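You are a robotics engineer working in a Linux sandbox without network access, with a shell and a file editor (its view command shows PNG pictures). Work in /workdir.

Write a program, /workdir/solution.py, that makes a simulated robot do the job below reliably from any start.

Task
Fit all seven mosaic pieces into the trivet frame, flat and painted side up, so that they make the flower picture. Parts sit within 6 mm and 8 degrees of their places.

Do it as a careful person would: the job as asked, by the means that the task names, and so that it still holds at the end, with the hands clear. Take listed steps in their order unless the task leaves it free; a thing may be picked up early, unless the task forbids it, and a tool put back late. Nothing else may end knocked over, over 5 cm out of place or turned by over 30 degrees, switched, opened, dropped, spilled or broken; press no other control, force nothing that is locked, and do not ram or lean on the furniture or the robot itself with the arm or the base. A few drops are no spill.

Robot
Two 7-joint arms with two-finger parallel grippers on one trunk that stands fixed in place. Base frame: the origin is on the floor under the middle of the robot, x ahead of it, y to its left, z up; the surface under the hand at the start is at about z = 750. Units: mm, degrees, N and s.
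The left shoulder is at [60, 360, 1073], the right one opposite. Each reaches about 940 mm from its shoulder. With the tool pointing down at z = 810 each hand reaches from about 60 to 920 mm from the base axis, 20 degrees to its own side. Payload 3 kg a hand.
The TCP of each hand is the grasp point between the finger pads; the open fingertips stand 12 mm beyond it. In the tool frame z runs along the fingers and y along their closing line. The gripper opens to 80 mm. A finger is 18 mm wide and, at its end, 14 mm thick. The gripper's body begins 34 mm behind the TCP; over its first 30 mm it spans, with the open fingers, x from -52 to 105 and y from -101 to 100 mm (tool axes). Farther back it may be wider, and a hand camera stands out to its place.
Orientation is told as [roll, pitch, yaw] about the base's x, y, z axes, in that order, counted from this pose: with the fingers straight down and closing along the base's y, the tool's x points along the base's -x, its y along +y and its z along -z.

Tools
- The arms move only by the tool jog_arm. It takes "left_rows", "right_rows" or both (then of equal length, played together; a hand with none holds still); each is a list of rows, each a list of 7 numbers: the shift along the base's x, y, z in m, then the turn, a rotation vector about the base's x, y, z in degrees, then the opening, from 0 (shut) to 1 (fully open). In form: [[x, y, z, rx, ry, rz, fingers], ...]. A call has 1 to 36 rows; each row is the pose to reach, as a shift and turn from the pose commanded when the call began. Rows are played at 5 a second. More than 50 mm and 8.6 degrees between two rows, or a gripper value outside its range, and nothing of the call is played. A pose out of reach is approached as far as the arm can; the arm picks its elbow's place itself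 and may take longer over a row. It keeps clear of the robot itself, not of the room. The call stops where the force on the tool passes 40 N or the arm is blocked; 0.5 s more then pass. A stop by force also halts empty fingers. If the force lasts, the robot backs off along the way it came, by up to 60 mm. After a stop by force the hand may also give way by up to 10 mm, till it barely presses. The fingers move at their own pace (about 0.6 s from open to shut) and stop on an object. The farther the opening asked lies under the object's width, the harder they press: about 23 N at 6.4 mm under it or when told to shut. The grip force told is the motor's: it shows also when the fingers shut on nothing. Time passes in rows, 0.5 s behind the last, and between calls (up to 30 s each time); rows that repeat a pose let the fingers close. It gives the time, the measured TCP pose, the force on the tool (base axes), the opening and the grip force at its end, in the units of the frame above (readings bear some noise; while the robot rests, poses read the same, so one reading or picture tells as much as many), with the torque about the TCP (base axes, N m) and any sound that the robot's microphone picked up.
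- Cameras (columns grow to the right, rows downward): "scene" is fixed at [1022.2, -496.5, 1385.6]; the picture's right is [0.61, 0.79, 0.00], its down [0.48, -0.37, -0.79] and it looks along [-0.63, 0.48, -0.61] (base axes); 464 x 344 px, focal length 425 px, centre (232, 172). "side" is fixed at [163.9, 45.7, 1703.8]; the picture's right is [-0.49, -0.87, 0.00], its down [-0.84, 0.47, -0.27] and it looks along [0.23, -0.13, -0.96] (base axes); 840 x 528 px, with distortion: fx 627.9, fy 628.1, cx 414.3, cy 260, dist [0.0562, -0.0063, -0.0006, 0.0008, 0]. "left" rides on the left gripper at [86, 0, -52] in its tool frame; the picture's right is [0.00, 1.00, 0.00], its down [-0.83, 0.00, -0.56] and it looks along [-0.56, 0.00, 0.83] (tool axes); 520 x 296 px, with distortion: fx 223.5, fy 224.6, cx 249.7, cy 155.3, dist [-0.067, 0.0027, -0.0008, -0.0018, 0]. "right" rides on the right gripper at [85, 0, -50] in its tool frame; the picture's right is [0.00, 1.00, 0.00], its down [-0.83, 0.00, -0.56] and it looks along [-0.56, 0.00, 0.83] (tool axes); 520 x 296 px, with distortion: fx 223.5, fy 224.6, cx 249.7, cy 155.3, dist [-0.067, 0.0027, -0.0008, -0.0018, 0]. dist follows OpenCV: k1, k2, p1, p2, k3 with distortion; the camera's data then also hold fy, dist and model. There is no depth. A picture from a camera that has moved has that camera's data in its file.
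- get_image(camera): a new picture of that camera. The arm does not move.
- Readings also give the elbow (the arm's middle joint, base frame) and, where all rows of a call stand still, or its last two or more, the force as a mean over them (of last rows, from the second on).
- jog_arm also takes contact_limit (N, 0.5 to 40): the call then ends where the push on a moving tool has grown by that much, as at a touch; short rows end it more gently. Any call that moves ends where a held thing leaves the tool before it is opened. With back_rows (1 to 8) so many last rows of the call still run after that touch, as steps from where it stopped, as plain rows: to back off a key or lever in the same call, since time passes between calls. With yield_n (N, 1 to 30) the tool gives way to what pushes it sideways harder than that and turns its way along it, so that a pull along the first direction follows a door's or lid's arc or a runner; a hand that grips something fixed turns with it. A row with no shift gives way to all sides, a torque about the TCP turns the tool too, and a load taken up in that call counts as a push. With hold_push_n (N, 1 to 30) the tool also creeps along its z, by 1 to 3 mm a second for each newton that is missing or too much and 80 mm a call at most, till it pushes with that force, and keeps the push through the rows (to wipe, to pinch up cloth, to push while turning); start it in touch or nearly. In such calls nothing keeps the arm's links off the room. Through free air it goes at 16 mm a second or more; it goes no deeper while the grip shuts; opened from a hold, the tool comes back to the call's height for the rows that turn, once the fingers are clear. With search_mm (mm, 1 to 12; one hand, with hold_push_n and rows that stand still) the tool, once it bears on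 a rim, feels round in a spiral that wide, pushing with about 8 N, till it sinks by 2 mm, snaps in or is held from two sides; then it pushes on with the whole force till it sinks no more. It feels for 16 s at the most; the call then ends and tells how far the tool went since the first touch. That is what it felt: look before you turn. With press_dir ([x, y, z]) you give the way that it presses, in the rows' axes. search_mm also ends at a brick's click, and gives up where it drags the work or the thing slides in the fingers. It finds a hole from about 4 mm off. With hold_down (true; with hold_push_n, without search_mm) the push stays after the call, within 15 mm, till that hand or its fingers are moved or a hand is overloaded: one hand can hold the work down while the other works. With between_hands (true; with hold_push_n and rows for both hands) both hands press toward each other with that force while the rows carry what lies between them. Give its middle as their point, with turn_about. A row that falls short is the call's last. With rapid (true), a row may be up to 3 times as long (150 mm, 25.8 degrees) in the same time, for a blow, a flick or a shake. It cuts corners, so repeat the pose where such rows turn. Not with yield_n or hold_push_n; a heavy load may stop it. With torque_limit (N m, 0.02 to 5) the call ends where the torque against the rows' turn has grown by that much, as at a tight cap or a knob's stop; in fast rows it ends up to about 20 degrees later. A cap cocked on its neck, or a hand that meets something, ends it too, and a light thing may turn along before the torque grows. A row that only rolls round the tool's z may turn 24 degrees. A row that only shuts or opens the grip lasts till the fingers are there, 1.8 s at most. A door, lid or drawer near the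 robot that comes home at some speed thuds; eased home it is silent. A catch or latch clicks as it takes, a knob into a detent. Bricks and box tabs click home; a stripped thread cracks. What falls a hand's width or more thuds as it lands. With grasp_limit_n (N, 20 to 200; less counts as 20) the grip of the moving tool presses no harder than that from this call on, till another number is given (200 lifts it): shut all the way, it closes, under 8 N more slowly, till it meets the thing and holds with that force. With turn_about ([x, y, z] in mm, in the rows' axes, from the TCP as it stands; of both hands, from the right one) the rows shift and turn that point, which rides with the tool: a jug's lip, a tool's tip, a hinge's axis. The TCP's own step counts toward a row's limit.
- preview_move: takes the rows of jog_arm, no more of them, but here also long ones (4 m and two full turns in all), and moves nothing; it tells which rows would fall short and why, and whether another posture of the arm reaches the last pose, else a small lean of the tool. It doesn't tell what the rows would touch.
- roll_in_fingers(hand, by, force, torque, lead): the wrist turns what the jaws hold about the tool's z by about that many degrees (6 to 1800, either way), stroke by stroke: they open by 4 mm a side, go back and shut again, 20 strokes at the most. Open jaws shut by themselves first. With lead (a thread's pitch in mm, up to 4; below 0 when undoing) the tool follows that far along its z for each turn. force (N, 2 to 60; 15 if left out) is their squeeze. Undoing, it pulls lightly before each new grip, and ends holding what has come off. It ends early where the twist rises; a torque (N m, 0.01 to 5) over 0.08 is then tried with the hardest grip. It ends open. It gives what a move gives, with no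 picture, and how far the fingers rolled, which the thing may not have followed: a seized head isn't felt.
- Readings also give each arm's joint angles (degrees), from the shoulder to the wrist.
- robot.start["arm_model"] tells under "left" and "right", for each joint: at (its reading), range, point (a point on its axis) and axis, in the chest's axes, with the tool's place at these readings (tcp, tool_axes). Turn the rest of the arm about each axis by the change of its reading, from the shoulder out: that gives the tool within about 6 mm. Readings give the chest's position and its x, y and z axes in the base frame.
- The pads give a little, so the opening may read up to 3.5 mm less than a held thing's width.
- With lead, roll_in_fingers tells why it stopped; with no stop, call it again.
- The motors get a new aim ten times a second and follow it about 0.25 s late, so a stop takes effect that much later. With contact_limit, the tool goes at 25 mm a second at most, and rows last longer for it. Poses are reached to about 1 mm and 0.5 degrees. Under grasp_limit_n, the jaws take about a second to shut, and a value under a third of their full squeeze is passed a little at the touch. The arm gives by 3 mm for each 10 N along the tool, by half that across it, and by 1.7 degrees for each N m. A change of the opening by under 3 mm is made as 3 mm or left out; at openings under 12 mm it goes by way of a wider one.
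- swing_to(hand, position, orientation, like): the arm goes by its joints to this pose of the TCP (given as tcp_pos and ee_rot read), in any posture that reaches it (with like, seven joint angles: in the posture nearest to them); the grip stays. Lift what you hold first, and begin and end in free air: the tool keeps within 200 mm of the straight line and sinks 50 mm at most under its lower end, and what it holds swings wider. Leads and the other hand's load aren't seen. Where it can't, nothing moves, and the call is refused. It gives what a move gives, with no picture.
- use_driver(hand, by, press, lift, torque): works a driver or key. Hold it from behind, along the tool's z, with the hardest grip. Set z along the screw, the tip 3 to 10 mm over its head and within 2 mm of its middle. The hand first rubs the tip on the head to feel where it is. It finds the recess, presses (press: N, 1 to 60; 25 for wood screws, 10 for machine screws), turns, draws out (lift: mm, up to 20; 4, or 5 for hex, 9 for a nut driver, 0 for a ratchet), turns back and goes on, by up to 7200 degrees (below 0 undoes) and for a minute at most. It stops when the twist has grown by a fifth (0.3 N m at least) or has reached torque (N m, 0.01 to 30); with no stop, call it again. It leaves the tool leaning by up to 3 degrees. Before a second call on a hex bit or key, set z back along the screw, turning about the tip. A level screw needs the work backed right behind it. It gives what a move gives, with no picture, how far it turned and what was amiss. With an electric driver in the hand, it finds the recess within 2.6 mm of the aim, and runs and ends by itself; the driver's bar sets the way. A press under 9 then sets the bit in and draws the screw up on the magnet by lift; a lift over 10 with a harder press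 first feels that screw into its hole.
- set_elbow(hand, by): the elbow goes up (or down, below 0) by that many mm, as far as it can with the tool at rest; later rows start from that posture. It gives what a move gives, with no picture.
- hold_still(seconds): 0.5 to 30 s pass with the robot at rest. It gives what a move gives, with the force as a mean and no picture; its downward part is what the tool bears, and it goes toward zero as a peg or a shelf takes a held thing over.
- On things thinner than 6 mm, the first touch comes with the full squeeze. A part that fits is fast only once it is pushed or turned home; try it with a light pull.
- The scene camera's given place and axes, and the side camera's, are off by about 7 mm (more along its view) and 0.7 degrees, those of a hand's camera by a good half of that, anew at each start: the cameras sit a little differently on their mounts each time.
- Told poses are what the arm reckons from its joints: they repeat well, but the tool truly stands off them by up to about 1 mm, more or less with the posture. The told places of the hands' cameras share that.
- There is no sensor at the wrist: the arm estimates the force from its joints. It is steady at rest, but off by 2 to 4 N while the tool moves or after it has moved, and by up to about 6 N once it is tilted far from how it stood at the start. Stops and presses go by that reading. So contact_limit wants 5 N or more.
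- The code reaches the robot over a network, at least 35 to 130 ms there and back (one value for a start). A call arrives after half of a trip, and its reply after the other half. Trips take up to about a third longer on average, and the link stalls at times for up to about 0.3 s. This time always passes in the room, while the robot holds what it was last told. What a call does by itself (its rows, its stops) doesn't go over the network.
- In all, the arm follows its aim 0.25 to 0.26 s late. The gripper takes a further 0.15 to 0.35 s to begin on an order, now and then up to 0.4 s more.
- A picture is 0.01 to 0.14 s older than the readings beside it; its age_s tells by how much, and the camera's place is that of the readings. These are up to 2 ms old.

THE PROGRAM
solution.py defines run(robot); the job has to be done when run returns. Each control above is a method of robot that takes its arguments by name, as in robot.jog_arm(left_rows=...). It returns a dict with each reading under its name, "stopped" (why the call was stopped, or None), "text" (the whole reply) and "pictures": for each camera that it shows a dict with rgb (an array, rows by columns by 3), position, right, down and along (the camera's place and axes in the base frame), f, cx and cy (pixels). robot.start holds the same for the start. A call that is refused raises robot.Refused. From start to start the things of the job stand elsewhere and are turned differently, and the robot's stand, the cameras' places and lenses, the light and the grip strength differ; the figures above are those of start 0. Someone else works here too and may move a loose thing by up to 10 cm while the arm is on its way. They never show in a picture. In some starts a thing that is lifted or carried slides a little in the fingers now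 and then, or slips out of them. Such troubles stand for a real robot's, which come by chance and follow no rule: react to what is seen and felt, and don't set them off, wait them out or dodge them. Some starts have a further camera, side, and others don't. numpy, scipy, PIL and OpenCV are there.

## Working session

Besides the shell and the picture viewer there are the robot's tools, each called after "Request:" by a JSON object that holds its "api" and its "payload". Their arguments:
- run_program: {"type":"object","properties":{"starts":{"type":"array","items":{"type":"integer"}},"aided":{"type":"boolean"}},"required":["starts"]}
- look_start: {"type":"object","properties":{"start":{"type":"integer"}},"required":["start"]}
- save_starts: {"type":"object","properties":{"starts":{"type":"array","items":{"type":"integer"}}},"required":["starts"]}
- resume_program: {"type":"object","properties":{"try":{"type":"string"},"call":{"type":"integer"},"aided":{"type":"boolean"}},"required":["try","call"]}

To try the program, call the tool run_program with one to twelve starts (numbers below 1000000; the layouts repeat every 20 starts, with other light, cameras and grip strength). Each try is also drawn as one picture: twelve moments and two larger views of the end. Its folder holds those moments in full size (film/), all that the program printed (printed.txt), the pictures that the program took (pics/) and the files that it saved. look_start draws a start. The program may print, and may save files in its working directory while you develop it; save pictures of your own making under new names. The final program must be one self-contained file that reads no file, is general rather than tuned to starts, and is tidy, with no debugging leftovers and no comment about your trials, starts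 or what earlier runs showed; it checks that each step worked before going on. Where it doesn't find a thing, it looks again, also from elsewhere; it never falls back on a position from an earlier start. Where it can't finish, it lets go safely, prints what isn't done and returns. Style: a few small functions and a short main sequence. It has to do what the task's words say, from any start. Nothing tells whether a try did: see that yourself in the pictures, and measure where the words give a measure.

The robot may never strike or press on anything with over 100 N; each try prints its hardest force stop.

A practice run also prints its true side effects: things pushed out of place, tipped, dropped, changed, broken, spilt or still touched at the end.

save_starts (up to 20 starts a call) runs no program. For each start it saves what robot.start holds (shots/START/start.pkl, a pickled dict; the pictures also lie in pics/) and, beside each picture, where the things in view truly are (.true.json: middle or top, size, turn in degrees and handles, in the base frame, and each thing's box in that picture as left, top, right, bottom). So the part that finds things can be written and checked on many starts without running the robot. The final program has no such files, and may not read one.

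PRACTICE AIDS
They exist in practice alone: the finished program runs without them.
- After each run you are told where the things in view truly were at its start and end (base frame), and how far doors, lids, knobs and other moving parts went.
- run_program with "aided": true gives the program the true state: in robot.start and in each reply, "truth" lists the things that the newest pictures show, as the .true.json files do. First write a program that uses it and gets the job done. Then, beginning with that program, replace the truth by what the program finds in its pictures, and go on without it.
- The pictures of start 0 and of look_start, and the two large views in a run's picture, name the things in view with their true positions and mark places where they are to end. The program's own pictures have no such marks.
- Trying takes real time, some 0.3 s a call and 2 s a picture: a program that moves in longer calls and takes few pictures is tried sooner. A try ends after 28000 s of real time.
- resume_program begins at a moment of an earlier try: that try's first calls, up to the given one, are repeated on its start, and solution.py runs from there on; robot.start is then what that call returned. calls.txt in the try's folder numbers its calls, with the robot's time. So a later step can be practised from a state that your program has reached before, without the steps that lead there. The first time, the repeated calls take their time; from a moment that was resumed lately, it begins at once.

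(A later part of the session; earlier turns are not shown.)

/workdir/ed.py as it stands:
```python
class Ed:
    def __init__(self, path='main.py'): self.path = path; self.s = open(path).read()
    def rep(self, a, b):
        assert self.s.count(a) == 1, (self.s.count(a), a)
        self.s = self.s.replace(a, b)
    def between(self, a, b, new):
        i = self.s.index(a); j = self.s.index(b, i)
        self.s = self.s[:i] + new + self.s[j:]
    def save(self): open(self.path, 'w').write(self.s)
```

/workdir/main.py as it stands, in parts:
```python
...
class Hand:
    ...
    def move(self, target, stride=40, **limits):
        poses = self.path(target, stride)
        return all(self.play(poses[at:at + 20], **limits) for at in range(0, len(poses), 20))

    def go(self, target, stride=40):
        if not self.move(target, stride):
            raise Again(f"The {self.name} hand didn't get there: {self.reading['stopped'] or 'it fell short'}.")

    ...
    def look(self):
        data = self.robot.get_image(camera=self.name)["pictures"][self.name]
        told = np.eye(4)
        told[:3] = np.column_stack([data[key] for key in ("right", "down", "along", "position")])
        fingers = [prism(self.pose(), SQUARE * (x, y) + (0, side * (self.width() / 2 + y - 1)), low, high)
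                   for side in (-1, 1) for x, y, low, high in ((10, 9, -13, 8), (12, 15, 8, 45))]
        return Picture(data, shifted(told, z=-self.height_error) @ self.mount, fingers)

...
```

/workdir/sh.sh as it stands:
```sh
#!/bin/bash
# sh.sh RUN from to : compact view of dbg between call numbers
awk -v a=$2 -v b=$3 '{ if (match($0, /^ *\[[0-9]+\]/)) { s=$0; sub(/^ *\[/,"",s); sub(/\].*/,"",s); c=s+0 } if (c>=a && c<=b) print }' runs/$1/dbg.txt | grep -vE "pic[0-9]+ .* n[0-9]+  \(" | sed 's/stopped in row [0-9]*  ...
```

```bash
cd /workdir && cat > /tmp/e.py <<'EOF'
from ed import Ed
e=Ed()
e.rep('''    def go(self, target, stride=40):
        if not self.move(target, stride):
''','''    def go(self, target, stride=40, exactly=True):
        if not self.move(target, stride) and (exactly or self.reading["stopped"]):
''')
e.rep('''                self.go(pose)
                yield self.look()
''','''                self.go(pose, exactly=False)
                yield self.look()
''')
e.rep('''                self.go(pose)
                return self.look()
''','''                self.go(pose, exactly=False)
                return self.look()
''')
e.save()
EOF
PYTHONPATH=. python /tmp/e.py && cp main.py main_v6.py && sed -i 's/^SEED = .*/SEED = 11/' inject.txt && cat main.py debug.txt inject.txt > solution.py && python -c "import solution" && rm -f dbg.txt; python -m pyflakes main.py 2>&1 | head; awk 'length>120' main.py | wc -l
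```

```text
python3.13: No module named pyflakes
0
```

Request:
{"api": "run_program", "payload": {"starts": [240,247,250,255,257,259,265,267,269,274]}}

```text
start 240: the program ran to its end; ended at 613 s after 358 calls; force stops 0; side effects: none; picture: runs/027_start240/film.png
truly, at the start (base frame, mm): trivet frame middle [592.0, 1.0, 756.0], turned -88.0 degrees; mosaic piece middle [418.0, -155.0, 756.0], turned -105.0 degrees; mosaic piece middle [497.0, -376.0, 756.0], turned -168.0 degrees; mosaic piece middle [633.0, 138.0, 756.0], turned 28.0 degrees; mosaic piece middle [470.0, 184.0, 756.0], turned -85.0 degrees; mosaic piece middle [452.0, 5.0, 756.0], turned 2.0 degrees; mosaic piece middle [583.0, -281.0, 756.0], turned -162.0 degrees; mosaic piece middle [588.0, -149.0, 756.0], turned 20.0 degrees; lid middle [905.0, -240.0, 969.0], turned -50.0 degrees; new tea light middle [730.0, 110.0, 761.0], turned -90.0 degrees; new tea light middle [742.0, 165.0, 761.0], turned -90.0 degrees; pink booklet cover middle [787.0, -410.0, 753.0], turned to -0.0 degrees (shut 0.0, open 178.0); pink booklet middle [787.0, -409.0, 751.0], turned -98.0 degrees; water bottle middle [905.0, -240.0, 862.0], turned -50.0 degrees; candle glass middle [870.0, -352.0, 780.0], turned -90.0 degrees; amber candle holder middle [800.0, 50.0, 767.0], turned -90.0 degrees
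truly, at the end (base frame, mm): trivet frame middle [592.0, 0.0, 756.0], turned -87.0 degrees; mosaic piece middle [590.0, -3.0, 764.0], turned -87.0 degrees; mosaic piece middle [628.0, 42.0, 764.0], turned -87.0 degrees; mosaic piece middle [637.0, -9.0, 764.0], turned -87.0 degrees; mosaic piece middle [622.0, -42.0, 764.0], turned -87.0 degrees; mosaic piece middle [557.0, -41.0, 764.0], turned -87.0 degrees; mosaic piece middle [546.0, 20.0, 764.0], turned -87.0 degrees; mosaic piece middle [563.0, 42.0, 764.0], turned -87.0 degrees
truly, parts that move: pink booklet cover turns from 0 (shut) to 178 (open) degrees: -0 at the start, -0 to -0 on the way, -0 at the end; lighter trigger slides from 0 (shut) to 8 (open) mm: -0 at the start, -0 to -0 on the way, -0 at the end
[192] INJECT top petals [-1.8 24.9] 20
[195] injected drop
[218] There is no room to take the top petals as planned.
[292] INJECT stem [  1.4 -11.9] -3
[295] injected drop
[358] The mosaic is complete.
[358] real 793 cpu 119 pictures 99

start 247: the program ran to its end; ended at 852 s after 407 calls; force stops 0; side effects: none; picture: runs/027_start247/film.png
truly, at the start (base frame, mm): trivet frame middle [779.0, 44.0, 756.0], turned -97.0 degrees; mosaic piece middle [640.0, 43.0, 756.0], turned -173.0 degrees; mosaic piece middle [757.0, -123.0, 756.0], turned -157.0 degrees; mosaic piece middle [816.0, 299.0, 756.0], turned -32.0 degrees; mosaic piece middle [826.0, 203.0, 756.0], turned -130.0 degrees; mosaic piece middle [705.0, 270.0, 756.0], turned -98.0 degrees; mosaic piece middle [831.0, -235.0, 756.0], turned -26.0 degrees; mosaic piece middle [725.0, -220.0, 756.0], turned -41.0 degrees
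truly, at the end (base frame, mm): trivet frame middle [742.0, 63.0, 756.0], turned -97.0 degrees; mosaic piece middle [738.0, 60.0, 764.0], turned -97.0 degrees; mosaic piece middle [785.0, 98.0, 764.0], turned -97.0 degrees; mosaic piece middle [785.0, 45.0, 764.0], turned -97.0 degrees; mosaic piece middle [764.0, 16.0, 764.0], turned -97.0 degrees; mosaic piece middle [700.0, 29.0, 764.0], turned -97.0 degrees; mosaic piece middle [700.0, 89.0, 764.0], turned -97.0 degrees; mosaic piece middle [721.0, 109.0, 764.0], turned -97.0 degrees
truly, parts that move: pink booklet cover turns from 0 (shut) to 178 (open) degrees: -0 at the start, -0 to -0 on the way, -0 at the end; lighter trigger slides from 0 (shut) to 8 (open) mm: -0 at the start, -0 to -0 on the way, -0 at the end
[23] The right hand didn't feel a piece where it was seen.
[71] The right hand didn't get there: stopped in row 13 (right hand): the held thing left the tool; the commanded p
[245] INJECT top petals [ 1.8 17.9] 5
[248] injected drop
[305] The right hand didn't get there: stopped in row 6 (right hand): the held thing left the tool; the commanded po
[350] INJECT flower centre [-24.4 -43.6] 33
[353] injected drop
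[407] The mosaic is complete.
[407] real 973 cpu 190 pictures 109

start 250: the program ran to its end; ended at 680 s after 329 calls; force stops 0; side effects: none; picture: runs/027_start250/film.png
truly, at the start (base frame, mm): trivet frame middle [748.0, -9.0, 756.0], turned 13.0 degrees; mosaic piece middle [583.0, 2.0, 756.0], turned -20.0 degrees; mosaic piece middle [752.0, 169.0, 756.0], turned -55.0 degrees; mosaic piece middle [762.0, 295.0, 756.0], turned 65.0 degrees; mosaic piece middle [654.0, 158.0, 756.0], turned 9.0 degrees; mosaic piece middle [675.0, 263.0, 756.0], turned -168.0 degrees; mosaic piece middle [647.0, -179.0, 756.0], turned -97.0 degrees; mosaic piece middle [599.0, -350.0, 756.0], turned -84.0 degrees; new tea light middle [892.0, 215.0, 761.0], turned -90.0 degrees; new tea light middle [880.0, 160.0, 761.0], turned -90.0 degrees
truly, at the end (base frame, mm): trivet frame middle [718.0, -9.0, 756.0], turned 14.0 degrees; mosaic piece middle [716.0, -14.0, 764.0], turned -76.0 degrees; mosaic piece middle [745.0, 39.0, 764.0], turned -76.0 degrees; mosaic piece middle [765.0, -11.0, 764.0], turned -76.0 degrees; mosaic piece middle [756.0, -45.0, 764.0], turned -76.0 degrees; mosaic piece middle [691.0, -57.0, 764.0], turned -76.0 degrees; mosaic piece middle [669.0, 1.0, 764.0], turned -76.0 degrees; mosaic piece middle [681.0, 27.0, 764.0], turned -76.0 degrees
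truly, parts that move: pink booklet cover turns from 0 (shut) to 178 (open) degrees: -0 at the start, -0 to -0 on the way, -0 at the end; lighter trigger slides from 0 (shut) to 8 (open) mm: -0 at the start, -0 to -0 on the way, -0 at the end
[7] The left hand didn't feel a piece where it was seen.
[162] INJECT top petals [-0.8 35. ] 16
[165] injected drop
[227] INJECT stem [ -1.7 -11.9] -1
[230] injected drop
[277] INJECT flower centre [-34.7   4.2] 15
[280] injected drop
[329] The mosaic is complete.
[329] real 856 cpu 155 pictures 86

start 255: the program ran to its end; ended at 762 s after 388 calls; force stops 0; side effects: none; picture: runs/027_start255/film.png
truly, at the start (base frame, mm): trivet frame middle [794.0, 76.0, 756.0], turned -89.0 degrees; mosaic piece middle [712.0, -172.0, 756.0], turned -171.0 degrees; mosaic piece middle [701.0, -65.0, 756.0], turned 58.0 degrees; mosaic piece middle [652.0, 120.0, 756.0], turned -129.0 degrees; mosaic piece middle [763.0, 234.0, 756.0], turned 172.0 degrees; mosaic piece middle [648.0, 216.0, 756.0], turned -78.0 degrees; mosaic piece middle [771.0, -288.0, 756.0], turned -39.0 degrees; mosaic piece middle [818.0, -69.0, 756.0], turned -120.0 degrees
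truly, at the end (base frame, mm): trivet frame middle [755.0, 85.0, 756.0], turned -91.0 degrees; mosaic piece middle [753.0, 82.0, 764.0], turned -92.0 degrees; mosaic piece middle [794.0, 125.0, 764.0], turned -91.0 degrees; mosaic piece middle [800.0, 73.0, 764.0], turned -91.0 degrees; mosaic piece middle [782.0, 41.0, 764.0], turned -91.0 degrees; mosaic piece middle [718.0, 48.0, 764.0], turned -91.0 degrees; mosaic piece middle [712.0, 108.0, 764.0], turned -91.0 degrees; mosaic piece middle [729.0, 130.0, 764.0], turned -91.0 degrees
truly, parts that move: pink booklet cover turns from 0 (shut) to 178 (open) degrees: -0 at the start, -0 to -0 on the way, -0 at the end; lighter trigger slides from 0 (shut) to 8 (open) mm: -0 at the start, -0 to -0 on the way, -0 at the end
[64] The fingers didn't get a proper hold of the trivet frame.
[202] INJECT top petals [-11.4 -13.9] -3
[205] injected drop
[283] INJECT stem [ 1.  -5.9] 1
[286] injected drop
[328] INJECT flower centre [-1.5 -3.7] -1
[331] injected drop
[388] The mosaic is complete.
[388] real 880 cpu 143 pictures 100

start 257: the program ran to its end; ended at 527 s after 296 calls; force stops 0; side effects: none; picture: runs/027_start257/film.png
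truly, at the start (base frame, mm): trivet frame middle [634.0, 118.0, 756.0], turned -84.0 degrees; mosaic piece middle [579.0, -266.0, 756.0], turned -126.0 degrees; mosaic piece middle [603.0, -103.0, 756.0], turned 99.0 degrees; mosaic piece middle [492.0, 104.0, 756.0], turned 81.0 degrees; mosaic piece middle [501.0, -155.0, 756.0], turned 82.0 degrees; mosaic piece middle [560.0, 287.0, 756.0], turned -114.0 degrees; mosaic piece middle [680.0, -237.0, 756.0], turned -103.0 degrees; mosaic piece middle [509.0, -54.0, 756.0], turned 147.0 degrees; new tea light middle [780.0, 160.0, 761.0], turned -90.0 degrees; new tea light middle [792.0, 215.0, 761.0], turned -90.0 degrees; pink booklet cover middle [837.0, -360.0, 753.0], turned to -0.0 degrees (shut 0.0, open 178.0); pink booklet middle [837.0, -359.0, 751.0], turned -98.0 degrees; ribbed modelling tool middle [811.0, -477.0, 754.0], turned -160.0 degrees; amber candle holder middle [850.0, 100.0, 767.0], turned -90.0 degrees; yellow clay pellet middle [875.0, -414.0, 753.0], turned -58.0 degrees
truly, at the end (base frame, mm): trivet frame middle [634.0, 117.0, 756.0], turned -84.0 degrees; mosaic piece middle [632.0, 113.0, 764.0], turned -84.0 degrees; mosaic piece middle [667.0, 161.0, 764.0], turned -84.0 degrees; mosaic piece middle [680.0, 110.0, 764.0], turned -84.0 degrees; mosaic piece middle [666.0, 76.0, 764.0], turned -84.0 degrees; mosaic piece middle [600.0, 74.0, 764.0], turned -84.0 degrees; mosaic piece middle [589.0, 133.0, 764.0], turned -83.0 degrees; mosaic piece middle [603.0, 157.0, 764.0], turned -84.0 degrees
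truly, parts that move: pink booklet cover turns from 0 (shut) to 178 (open) degrees: -0 at the start, -0 to -0 on the way, -0 at the end; lighter trigger slides from 0 (shut) to 8 (open) mm: -0 at the start, -0 to -0 on the way, -0 at the end
[162] INJECT top petals [-6.  -0.4] 5
[165] injected drop
[212] INJECT stem [ 1.  -3.9] 0
[215] injected drop
[239] INJECT flower centre [ -4.7 -34.7] -4
[242] injected drop
[296] The mosaic is complete.
[296] real 704 cpu 90 pictures 78

start 259: the program ran to its end; ended at 526 s after 295 calls; force stops 0; side effects: none; picture: runs/027_start259/film.png
truly, at the start (base frame, mm): trivet frame middle [627.0, 0.0, 756.0], turned -98.0 degrees; mosaic piece middle [500.0, -235.0, 756.0], turned -169.0 degrees; mosaic piece middle [602.0, -183.0, 756.0], turned 161.0 degrees; mosaic piece middle [476.0, 248.0, 756.0], turned 35.0 degrees; mosaic piece middle [578.0, 193.0, 756.0], turned 123.0 degrees; mosaic piece middle [487.0, 99.0, 756.0], turned -104.0 degrees; mosaic piece middle [610.0, -312.0, 756.0], turned 79.0 degrees; mosaic piece middle [486.0, -82.0, 756.0], turned 21.0 degrees; new tea light middle [780.0, 110.0, 761.0], turned -90.0 degrees; new tea light middle [792.0, 165.0, 761.0], turned -90.0 degrees; amber candle holder middle [850.0, 50.0, 767.0], turned -90.0 degrees; candle snuffer middle [898.0, 211.0, 759.0], turned -90.0 degrees; lid middle [955.0, -240.0, 969.0], turned -50.0 degrees; pink booklet cover middle [837.0, -410.0, 753.0], turned to -0.0 degrees (shut 0.0, open 178.0); pink booklet middle [837.0, -409.0, 751.0], turned -98.0 degrees; lighter trigger middle [1010.0, 205.0, 760.0], slid to -0.0 (shut 0.0, open 8.0)
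truly, at the end (base frame, mm): trivet frame middle [629.0, 1.0, 756.0], turned -98.0 degrees; mosaic piece middle [625.0, -2.0, 764.0], turned -98.0 degrees; mosaic piece middle [672.0, 36.0, 764.0], turned -98.0 degrees; mosaic piece middle [671.0, -17.0, 764.0], turned -98.0 degrees; mosaic piece middle [649.0, -46.0, 764.0], turned -98.0 degrees; mosaic piece middle [586.0, -33.0, 764.0], turned -98.0 degrees; mosaic piece middle [587.0, 29.0, 764.0], turned -98.0 degrees; mosaic piece middle [609.0, 48.0, 764.0], turned -97.0 degrees
truly, parts that move: pink booklet cover turns from 0 (shut) to 178 (open) degrees: -0 at the start, -0 to -0 on the way, -0 at the end; lighter trigger slides from 0 (shut) to 8 (open) mm: -0 at the start, -0 to -0 on the way, -0 at the end
[135] INJECT top petals [-30.5  39.6] 20
[138] injected drop
[195] INJECT stem [  2.5 -24.9] 13
[198] injected drop
[245] INJECT flower centre [-11.7 -22.1] -7
[248] injected drop
[295] The mosaic is complete.
[295] real 705 cpu 95 pictures 77

start 265: the program ran to its end; ended at 495 s after 267 calls; force stops 0; side effects: none; picture: runs/027_start265/film.png
truly, at the start (base frame, mm): trivet frame middle [751.0, 68.0, 756.0], turned -9.0 degrees; mosaic piece middle [588.0, -139.0, 756.0], turned -74.0 degrees; mosaic piece middle [763.0, -97.0, 756.0], turned 13.0 degrees; mosaic piece middle [728.0, 380.0, 756.0], turned 150.0 degrees; mosaic piece middle [738.0, 230.0, 756.0], turned -116.0 degrees; mosaic piece middle [591.0, 398.0, 756.0], turned 54.0 degrees; mosaic piece middle [777.0, -224.0, 756.0], turned -103.0 degrees; mosaic piece middle [626.0, 248.0, 756.0], turned 34.0 degrees
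truly, at the end (base frame, mm): trivet frame middle [749.0, 80.0, 756.0], turned -8.0 degrees; mosaic piece middle [745.0, 76.0, 764.0], turned -98.0 degrees; mosaic piece middle [792.0, 114.0, 764.0], turned -98.0 degrees; mosaic piece middle [792.0, 61.0, 764.0], turned -98.0 degrees; mosaic piece middle [770.0, 32.0, 764.0], turned -98.0 degrees; mosaic piece middle [706.0, 46.0, 764.0], turned -98.0 degrees; mosaic piece middle [708.0, 106.0, 764.0], turned -97.0 degrees; mosaic piece middle [729.0, 127.0, 764.0], turned -98.0 degrees
truly, parts that move: pink booklet cover turns from 0 (shut) to 178 (open) degrees: -0 at the start, -0 to -0 on the way, -0 at the end; lighter trigger slides from 0 (shut) to 8 (open) mm: -0 at the start, -0 to -0 on the way, -0 at the end
[166] INJECT top petals [-1.8  8.8] -3
[169] injected drop
[224] INJECT stem [ 0.8 -3.9] 0
[227] injected drop
[267] The mosaic is complete.
[267] real 620 cpu 69 pictures 65

start 267: the program ran to its end; ended at 651 s after 341 calls; force stops 0; side effects: none; picture: runs/027_start267/film.png
truly, at the start (base frame, mm): trivet frame middle [779.0, 44.0, 756.0], turned -97.0 degrees; mosaic piece middle [640.0, 43.0, 756.0], turned -173.0 degrees; mosaic piece middle [757.0, -123.0, 756.0], turned -157.0 degrees; mosaic piece middle [816.0, 299.0, 756.0], turned -32.0 degrees; mosaic piece middle [826.0, 203.0, 756.0], turned -130.0 degrees; mosaic piece middle [705.0, 270.0, 756.0], turned -98.0 degrees; mosaic piece middle [831.0, -235.0, 756.0], turned -26.0 degrees; mosaic piece middle [725.0, -220.0, 756.0], turned -41.0 degrees
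truly, at the end (base frame, mm): trivet frame middle [745.0, 63.0, 756.0], turned -98.0 degrees; mosaic piece middle [741.0, 61.0, 764.0], turned -98.0 degrees; mosaic piece middle [788.0, 98.0, 764.0], turned -98.0 degrees; mosaic piece middle [788.0, 45.0, 764.0], turned -98.0 degrees; mosaic piece middle [765.0, 16.0, 764.0], turned -98.0 degrees; mosaic piece middle [702.0, 29.0, 764.0], turned -98.0 degrees; mosaic piece middle [703.0, 91.0, 764.0], turned -98.0 degrees; mosaic piece middle [725.0, 110.0, 764.0], turned -98.0 degrees
truly, parts that move: lighter trigger slides from 0 (shut) to 8 (open) mm: -0 at the start, -0 to -0 on the way, -0 at the end; pink booklet cover turns from 0 (shut) to 178 (open) degrees: -0 at the start, -0 to -0 on the way, -0 at the end
[178] INJECT top petals [ 2.4 24.9] 7
[181] injected drop
[239] INJECT stem [  4.6 -11.1] 2
[242] injected drop
[289] INJECT flower centre [-4.4 -7.9] 9
[292] injected drop
[341] The mosaic is complete.
[341] real 798 cpu 113 pictures 85

start 269: the program ran to its end; ended at 599 s after 315 calls; force stops 0; side effects: none; picture: runs/027_start269/film.png
truly, at the start (base frame, mm): trivet frame middle [819.0, -85.0, 756.0], turned 106.0 degrees; mosaic piece middle [670.0, -340.0, 756.0], turned 113.0 degrees; mosaic piece middle [666.0, -215.0, 756.0], turned 0.0 degrees; mosaic piece middle [684.0, 186.0, 756.0], turned -7.0 degrees; mosaic piece middle [617.0, 92.0, 756.0], turned 168.0 degrees; mosaic piece middle [693.0, 79.0, 756.0], turned 171.0 degrees; mosaic piece middle [775.0, -309.0, 756.0], turned 89.0 degrees; mosaic piece middle [646.0, -94.0, 756.0], turned -140.0 degrees
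truly, at the end (base frame, mm): trivet frame middle [776.0, -96.0, 756.0], turned 106.0 degrees; mosaic piece middle [775.0, -100.0, 764.0], turned -73.0 degrees; mosaic piece middle [801.0, -46.0, 764.0], turned -74.0 degrees; mosaic piece middle [823.0, -94.0, 764.0], turned -74.0 degrees; mosaic piece middle [816.0, -130.0, 764.0], turned -74.0 degrees; mosaic piece middle [752.0, -144.0, 764.0], turned -74.0 degrees; mosaic piece middle [728.0, -89.0, 764.0], turned -73.0 degrees; mosaic piece middle [738.0, -61.0, 764.0], turned -73.0 degrees
truly, parts that move: pink booklet cover turns from 0 (shut) to 178 (open) degrees: -0 at the start, -0 to -0 on the way, -0 at the end
[167] SLIDE top petals (823.8,-91.3,770.2 yaw -73.8 tilt 0.0) [array([0.1, 0.1]), array([3.4, 0.8])]
[188] INJECT stem [  3.  -11.6] 9
[191] injected drop
[216] INJECT stem [ 1.2 -4.5] 10
[219] injected drop
[267] INJECT flower centre [-20.3 -45.7] -33
[270] injected drop
[315] The mosaic is complete.
[315] real 773 cpu 116 pictures 80

start 274: the program ran to its end; ended at 636 s after 322 calls; force stops 0; side effects: none; picture: runs/027_start274/film.png
truly, at the start (base frame, mm): trivet frame middle [736.0, -1.0, 756.0], turned -91.0 degrees; mosaic piece middle [611.0, -293.0, 756.0], turned -7.0 degrees; mosaic piece middle [733.0, -155.0, 756.0], turned 167.0 degrees; mosaic piece middle [596.0, -34.0, 756.0], turned 12.0 degrees; mosaic piece middle [629.0, 203.0, 756.0], turned 112.0 degrees; mosaic piece middle [764.0, 144.0, 756.0], turned 50.0 degrees; mosaic piece middle [774.0, -320.0, 756.0], turned 44.0 degrees; mosaic piece middle [632.0, -157.0, 756.0], turned -15.0 degrees; new tea light middle [892.0, 165.0, 761.0], turned -90.0 degrees; new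 tea light middle [880.0, 110.0, 761.0], turned -90.0 degrees; candle snuffer middle [998.0, 211.0, 759.0], turned -90.0 degrees; pink booklet cover middle [937.0, -410.0, 753.0], turned to -0.0 degrees (shut 0.0, open 178.0); pink booklet middle [937.0, -409.0, 751.0], turned -98.0 degrees; lid middle [1055.0, -240.0, 969.0], turned -50.0 degrees
truly, at the end (base frame, mm): trivet frame middle [721.0, -17.0, 756.0], turned -91.0 degrees; mosaic piece middle [719.0, -21.0, 764.0], turned -92.0 degrees; mosaic piece middle [760.0, 22.0, 764.0], turned -91.0 degrees; mosaic piece middle [766.0, -30.0, 764.0], turned -92.0 degrees; mosaic piece middle [748.0, -61.0, 764.0], turned -91.0 degrees; mosaic piece middle [683.0, -56.0, 764.0], turned -91.0 degrees; mosaic piece middle [678.0, 4.0, 764.0], turned -91.0 degrees; mosaic piece middle [695.0, 27.0, 764.0], turned -91.0 degrees
truly, parts that move: pink booklet cover turns from 0 (shut) to 178 (open) degrees: -0 at the start, -0 to -0 on the way, -0 at the end; lighter trigger slides from 0 (shut) to 8 (open) mm: -0 at the start, -0 to -0 on the way, -0 at the end
[167] INJECT top petals [-35.   -0.6] 21
[170] injected drop
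[239] INJECT stem [ 1.5 -3.7] 2
[242] injected drop
[267] INJECT flower centre [-13.  -32.5] 10
[270] injected drop
[322] The mosaic is complete.
[322] real 855 cpu 147 pictures 87
```

```bash
cd /workdir && ./sh.sh 027_start255 28 90 | cut -c1-200; sed -n 56,68p runs/027_start255/calls.txt | cut -c1-260
```

```text
[42] SURVEY 
    trivet frame (793.9,74.6,762.0 yaw -89.5 tilt 0.0) 
    two dots (700.2,-66.1,762.0 yaw 57.1 tilt 0.0) 
    three dots (646.5,213.5,762.0 yaw -78.3 tilt 0.0) 
    side petals (758.8,236.6,762.0 yaw 171.2 tilt 0.0) 
    top petals (655.9,123.4,768.9 yaw -128.5 tilt 11.7) 
    leaves (826.5,-69.1,762.0 yaw -121.4 tilt 0.0) 
    flower centre (712.8,-173.2,762.0 yaw -171.3 tilt 0.0) 
    stem (770.1,-296.5,762.0 yaw -39.6 tilt 0.0) []
[42] EXAMINE top petals
    pic16 top petals    0.98/0.96 n300 [-0.  -3.  -6.8  4.4 10.5 -0.6] (655.9,120.4,762.1 yaw -129.1 tilt 0.6)
    -> (655.9,120.4,762.1 yaw -129.1 tilt 0.6) NOT SEATED [-185.7   53.9   -7.9    0.5   -0.3  -39.6]
    pic17 trivet frame  1.00/1.00 n322 [ 0.4  0.4 -0.5 -0.2 -0.  -0.5] (794.3,75.0,761.5 yaw -90.0 tilt 0.2)
    enclose [0. 0.] frame err []
    LAID strays []
[47] t=105.7 GRASP top petals right cost 18.7 w 57.3 grip (-5.6,3.4,6.5 yaw -121.7 tilt 0.0) to (776.2,-129.6,762.0 yaw 120.0 tilt 0.0)
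    pic18 top petals    0.84/0.90 n258 [ 0.2 -0.3  1.1 -1.   0.9  0. ] (656.1,120.1,763.2 yaw -129.1 tilt 0.8)
    [51] ease [ 0.   0.1  0.3  0.1  0.1 -0.2] F [-0.4, -1.0, 1.4] w 65.0
    width 56.3 30.0 yaw 109
    pic19 top petals    0.94/0.94 n273 [ 0.8 -0.8 -0.8 -0.3 -0.5 -0.2] (776.9,-130.9,789.2 yaw 120.1 tilt 0.7)
    [56] ease [ 0.4  0.1  1.2 -0.2 -0.  -0.3] F [-0.9, -1.4, 1.2] w 56.3
    pic20 top petals    0.97/0.95 n296 [-0.9 -0.3  1.   1.5  0.6  1.1] (775.8,-129.8,763.2 yaw 120.8 tilt 1.4)
[59] t=126.0 GRASP trivet frame left cost 0.0 w 12.5 grip (-0.0,-72.8,9.3 yaw -0.0 tilt 0.0) to place
    [63] ease [ 0.4  0.4  0.1 -0.2  0.2  0. ] F [0.4, 0.3, 1.4] w 20.7
!!! The fingers didn't get a proper hold of the trivet frame.
[76] SURVEY 
    trivet frame (835.8,57.1,762.0 yaw -91.4 tilt 0.0) 
    two dots (700.6,-65.9,762.0 yaw 57.1 tilt 0.0) 
    three dots (646.9,213.6,762.0 yaw -78.4 tilt 0.0) 
    side petals (759.1,236.7,762.0 yaw 171.1 tilt 0.0) 
    top petals (777.0,-129.5,762.0 yaw 118.5 tilt 0.0) 
    leaves (826.5,-69.1,762.0 yaw -121.4 tilt 0.0) 
    flower centre (713.2,-173.1,762.0 yaw -171.3 tilt 0.0) 
    stem (770.6,-296.4,762.0 yaw -39.5 tilt 0.0) []
    pic25 trivet frame  1.00/1.00 n323 [ 0.   0.6 -0.2 -0.1 -0.1 -0.5] (835.8,57.7,761.8 yaw -91.8 tilt 0.1)
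    enclose [0. 0.] frame err []
    LAID strays []
[79] t=178.6 GRASP trivet frame left cost 5.8 w 12.5 grip (-72.8,-25.0,9.3 yaw 90.0 tilt 0.0) to place
    [84] ease [-0.1 -0.2  0.  -0.1  0.   0. ] F [-0.3, 1.6, 1.5] w 19.9
    width 12.6 29.9 yaw -2
    pic26 trivet frame  1.00/1.00 n322 [ 0.  -0.1 -0.5 -0.2  0.   0.1] (752.6,86.2,761.8 yaw -91.9 tilt 0.2)
    enclose [0. 0.] frame err []
    LAID strays []
[90] t=204.9 GRASP two dots left cost 8.8 w 55.9 grip (0.0,0.4,6.5 yaw -6.1 tilt 0.0) to place
    pic27 two dots      1.00/1.00 n340 [-0.6 -0.3  0.1 -0.  -0.2  0.3] (700.0,-66.2,762.1 yaw 57.4 tilt 0.2)
56 122.7 s jog_arm
57 124.5 s jog_arm
58 126.0 s jog_arm
59 126.1 s get_image
60 129.7 s jog_arm
61 133.3 s jog_arm
62 134.5 s jog_arm
63 136.2 s jog_arm
64 138.4 s jog_arm
65 140.0 s jog_arm
66 141.9 s jog_arm
67 143.5 s jog_arm
68 147.1 s jog_arm
```

```bash
cd /workdir && ./sh.sh 027_start240 195 292 | grep -vE "entry|pic[0-9]+ (two|three|side|leaves)" | cut -c1-200
```

```text
[207] SURVEY 
    trivet frame (591.6,0.7,762.0 yaw -86.9 tilt 0.0) 
    top petals (637.5,18.8,814.4 yaw -67.1 tilt 0.2) 
    stem (576.3,-277.1,762.0 yaw -161.5 tilt 0.0) 
    flower centre (418.6,-153.1,762.0 yaw -104.8 tilt 0.0) ['leaves', 'side petals', 'three dots', 'two dots']
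[207] EXAMINE top petals
    pic55 top petals    0.93/0.85 n286 [ -8.  -18.6 -36.9  17.6  -6.1  34. ] (629.5,0.2,777.5 yaw -32.7 tilt 18.4)
    pic56 top petals    0.94/0.85 n287 [ -7.8 -18.7 -37.6  16.6  -5.5  34.1] (629.7,0.1,776.8 yaw -32.6 tilt 17.3)
    pic57 top petals    0.97/0.94 n297 [ -7.6 -18.5 -37.6  17.3  -6.3  34. ] (629.9,0.3,776.8 yaw -32.7 tilt 18.3)
    -> (629.9,0.3,776.8 yaw -32.7 tilt 18.3) NOT SEATED [-9.8  5.6  6.8 16.5 -9.3 53.7]
    pic58 trivet frame  0.99/0.97 n1289 [-0.4  1.1  0.6  0.1 -0.4 -0.1] (591.2,1.8,762.6 yaw -87.0 tilt 0.4)
    enclose [0. 0.] frame err []
    LAID leave[-0.6 -0.5  0.2] side [ 0.6  0.4 -0.1] three[ 0.8 -0.6 -0.1] two d[-0.4  0.5  0.1] strays ['top petals']
[215] t=348.0 GRASP top petals left cost 23.9 w 40.2 grip (-12.2,-1.1,6.5 yaw -7.1 tilt 0.0) to place
    pic59 top petals    0.93/0.83 n285 [ 0.3 -1.6  0.7 -0.   0.8  0.1] (630.2,-1.3,777.5 yaw -32.7 tilt 18.2)
!!! There is no room to take the top petals as planned.
[227] SURVEY 
    trivet frame (591.4,0.3,762.0 yaw -86.9 tilt 0.0) 
    top petals (630.2,-1.3,777.5 yaw -32.7 tilt 18.2) 
    stem (576.8,-276.6,762.0 yaw -161.5 tilt 0.0) 
    flower centre (418.7,-153.1,762.0 yaw -104.9 tilt 0.0) ['leaves', 'side petals', 'three dots', 'two dots']
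[227] EXAMINE top petals
    pic64 top petals    0.92/0.82 n283 [-0.4  1.4 -0.4 -0.3 -0.4  0. ] (629.8,0.1,777.0 yaw -32.7 tilt 17.9)
    pic65 top petals    0.96/0.90 n293 [-0.2  1.5 -0.8 -0.4 -0.6 -0. ] (630.0,0.2,776.6 yaw -32.7 tilt 17.8)
    pic66 top petals    0.90/0.76 n276 [-0.4  1.1 -0.1 -0.6  0.1  0.2] (629.8,-0.2,777.3 yaw -32.6 tilt 17.7)
    pic67 top petals    0.87/0.67 n265 [-0.4  1.2 -0.5 -0.5  0.6  0.6] (629.7,-0.1,777.0 yaw -32.3 tilt 17.8)
    -> (630.0,0.2,776.6 yaw -32.7 tilt 17.8) NOT SEATED [-9.5  5.9  6.6 16.2 -8.9 53.8]
    pic68 trivet frame  0.99/0.98 n1289 [ 0.   0.7  0.2  0.   0.1 -0.2] (591.4,1.0,762.2 yaw -87.1 tilt 0.1)
    enclose [0. 0.] frame err []
    LAID leave[-0.6 -0.5  0.1] side [0.7 0.5 0.1] three[ 0.8 -0.7  0.1] two d[-0.5  0.6  0.1] strays ['top petals']
[237] t=416.2 GRASP top petals left cost 29.6 w 65.7 grip (6.1,5.5,8.0 yaw -77.1 tilt 0.0) to place
    pic69 top petals    0.93/0.84 n285 [-0.2 -1.6 -0.   0.5  0.3 -0.4] (629.8,-1.4,776.6 yaw -33.1 tilt 18.3)
    [242] ease [-0.1 -0.1  0.   0.   0.1 -0.1] F [-1.0, 0.9, 1.0] w 73.9
    width 64.5 42.9 yaw -110
    pic70 top petals    0.86/0.61 n247 [-0.2 -0.1  0.5 -0.4  0.8  0.2] (638.9,-5.1,790.3 yaw -86.4 tilt 0.9)
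    follow [-0.5 -1.2 -0. ]
    [248] ease [-0.1  0.  -0.1 -0.1  0.2 -0. ] F [-1.2, 1.3, 2.6] w 64.5
    [249] ease [ 0.1 -0.2 -0.1 -0.1  0.1  0.2] F [-1.3, 2.2, 2.1] w 64.5
    [250] ease [-0.  -0.2  0.6 -0.1  0.1  0.2] F [-1.3, 2.2, 2.1] w 64.5
[252] EXAMINE top petals
    pic71 top petals    0.94/0.89 n289 [ 0.1  0.1 -6.1  0.5  0.3 -0.1] (637.3,-6.3,769.7 yaw -87.0 tilt 0.6)
    pic72 top petals    0.91/0.90 n278 [ 1.   0.8 -4.2  2.4 -0.9 -0.5] (638.2,-5.7,771.6 yaw -87.5 tilt 2.5)
    pic73 top petals    0.95/0.89 n290 [ 0.4  0.4 -5.4  1.  -1.7  0.2] (637.5,-6.1,770.4 yaw -86.7 tilt 1.9)
    pic74 top petals    0.98/0.97 n301 [ 0.4  0.2 -6.   0.6 -0.5  0.3] (637.6,-6.3,769.8 yaw -86.6 tilt 0.7)
    -> (637.6,-6.3,769.8 yaw -86.6 tilt 0.7) seated [-1.3  0.1 -0.2  0.5 -0.5  0.5]
    pic75 trivet frame  0.99/0.98 n1326 [ 0.5  0.4 -0.2  0.2 -0.1  0.1] (591.4,0.1,761.8 yaw -87.0 tilt 0.3)
    pic75 top petals    0.95/0.90 n291 [ 0.1  0.3  0.2  0.  -0.1 -0.2] (637.7,-6.0,770.2 yaw -86.8 tilt 0.1)
    enclose [0. 0.] frame err []
    LAID leave[-0.5 -0.5  0.1] side [ 0.6  0.2 -0. ] three[ 0.7 -0.6 -0. ] two d[-0.5  0.5  0.1] strays ['top petals']
[262] t=455.3 GRASP top petals left cost 4.5 w 41.8 grip (0.0,-3.1,6.5 yaw 0.0 tilt 0.0) to place
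    pic76 top petals    0.93/0.86 n286 [-0.3 -0.3 -0.1  0.4 -0.6  0.1] (637.4,-6.3,770.1 yaw -86.7 tilt 0.8)
    [266] ease [ 0.3 -0.4 -0.6 -0.2  0.1 -0.1] F [-1.1, 1.5, 1.4] w 49.9
    width 40.7 42.3 yaw -87
    pic77 top petals    0.93/0.79 n256 [ 0.5 -0.8 -0.1 -0.4  0.8 -0.2] (639.9,-6.8,790.4 yaw -87.3 tilt 0.9)
    follow [-0.2 -0.7 -0.1]
    [272] ease [-0.3 -0.   0.1  0.1 -0.3  0.1] F [-0.1, 1.4, 1.0] w 40.7
    [273] ease [ 0.6  0.1 -0.1  0.1  0.1 -0. ] F [0.6, 1.5, 1.2] w 40.7
    [274] ease [-0.2 -0.3  0.1  0.1  0.1 -0. ] F [0.7, 0.6, 1.0] w 40.7
    [275] ease [-0.5 -0.2  0.1  0.2  0.1 -0. ] F [-3.1, 0.8, 1.6] w 40.7
    [276] stop: touch [-0.  -0.3  0.8  0.1  0.1 -0. ] [-1.3, -0.1, 1.3] w 40.7
    [276] ease [-0.  -0.3  0.8  0.1  0.1 -0. ] F [-1.3, -0.1, 1.3] w 40.7
[278] EXAMINE top petals
    pic78 top petals    0.95/0.89 n291 [-0.5  0.8 -0.1  0.4 -1.  -0. ] (640.4,-6.0,769.9 yaw -87.2 tilt 1.1)
    pic79 top petals    0.98/0.99 n301 [-0.6  1.   0.4  0.2 -0.4  0. ] (640.3,-5.8,770.4 yaw -87.1 tilt 0.4)
    -> (640.3,-5.8,770.4 yaw -87.1 tilt 0.4) seated [ 1.   0.8  0.4  0.2 -0.3  0. ]
    pic80 trivet frame  0.99/0.98 n1326 [ 1.1  0.8 -0.3  0.1 -0.1  0.1] (592.3,0.3,761.7 yaw -87.0 tilt 0.1)
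    pic80 top petals    0.97/0.94 n297 [ 0.1  0.3  0.4  0.  -0.1 -0.2] (640.4,-5.6,770.4 yaw -87.3 tilt 0.1)
    enclose [0. 0.] frame err []
    LAID top p[-0.2  0.1 -0.2] leave[-0.5 -0.6  0.1] side [ 0.5  0.2 -0.1] three[ 0.7 -0.6 -0.1] two d[-0.4  0.4  0.1] strays []
[284] t=483.3 GRASP stem right cost 8.3 w 43.0 grip (0.5,1.4,6.5 yaw 161.3 tilt 0.0) to place
    pic81 stem          0.98/0.95 n316 [ 0.  -0.  -0.2  0.  -0.4  0. ] (576.8,-276.6,761.8 yaw -161.5 tilt 0.4)
    [289] ease [ 0.1 -0.2  0.4 -0.   0.1  0. ] F [-0.7, -0.8, 2.5] w 51.0
    width 41.4 42.3 yaw 0
!!! INJECT stem [  1.4 -11.9] -3
!!! injected drop
```

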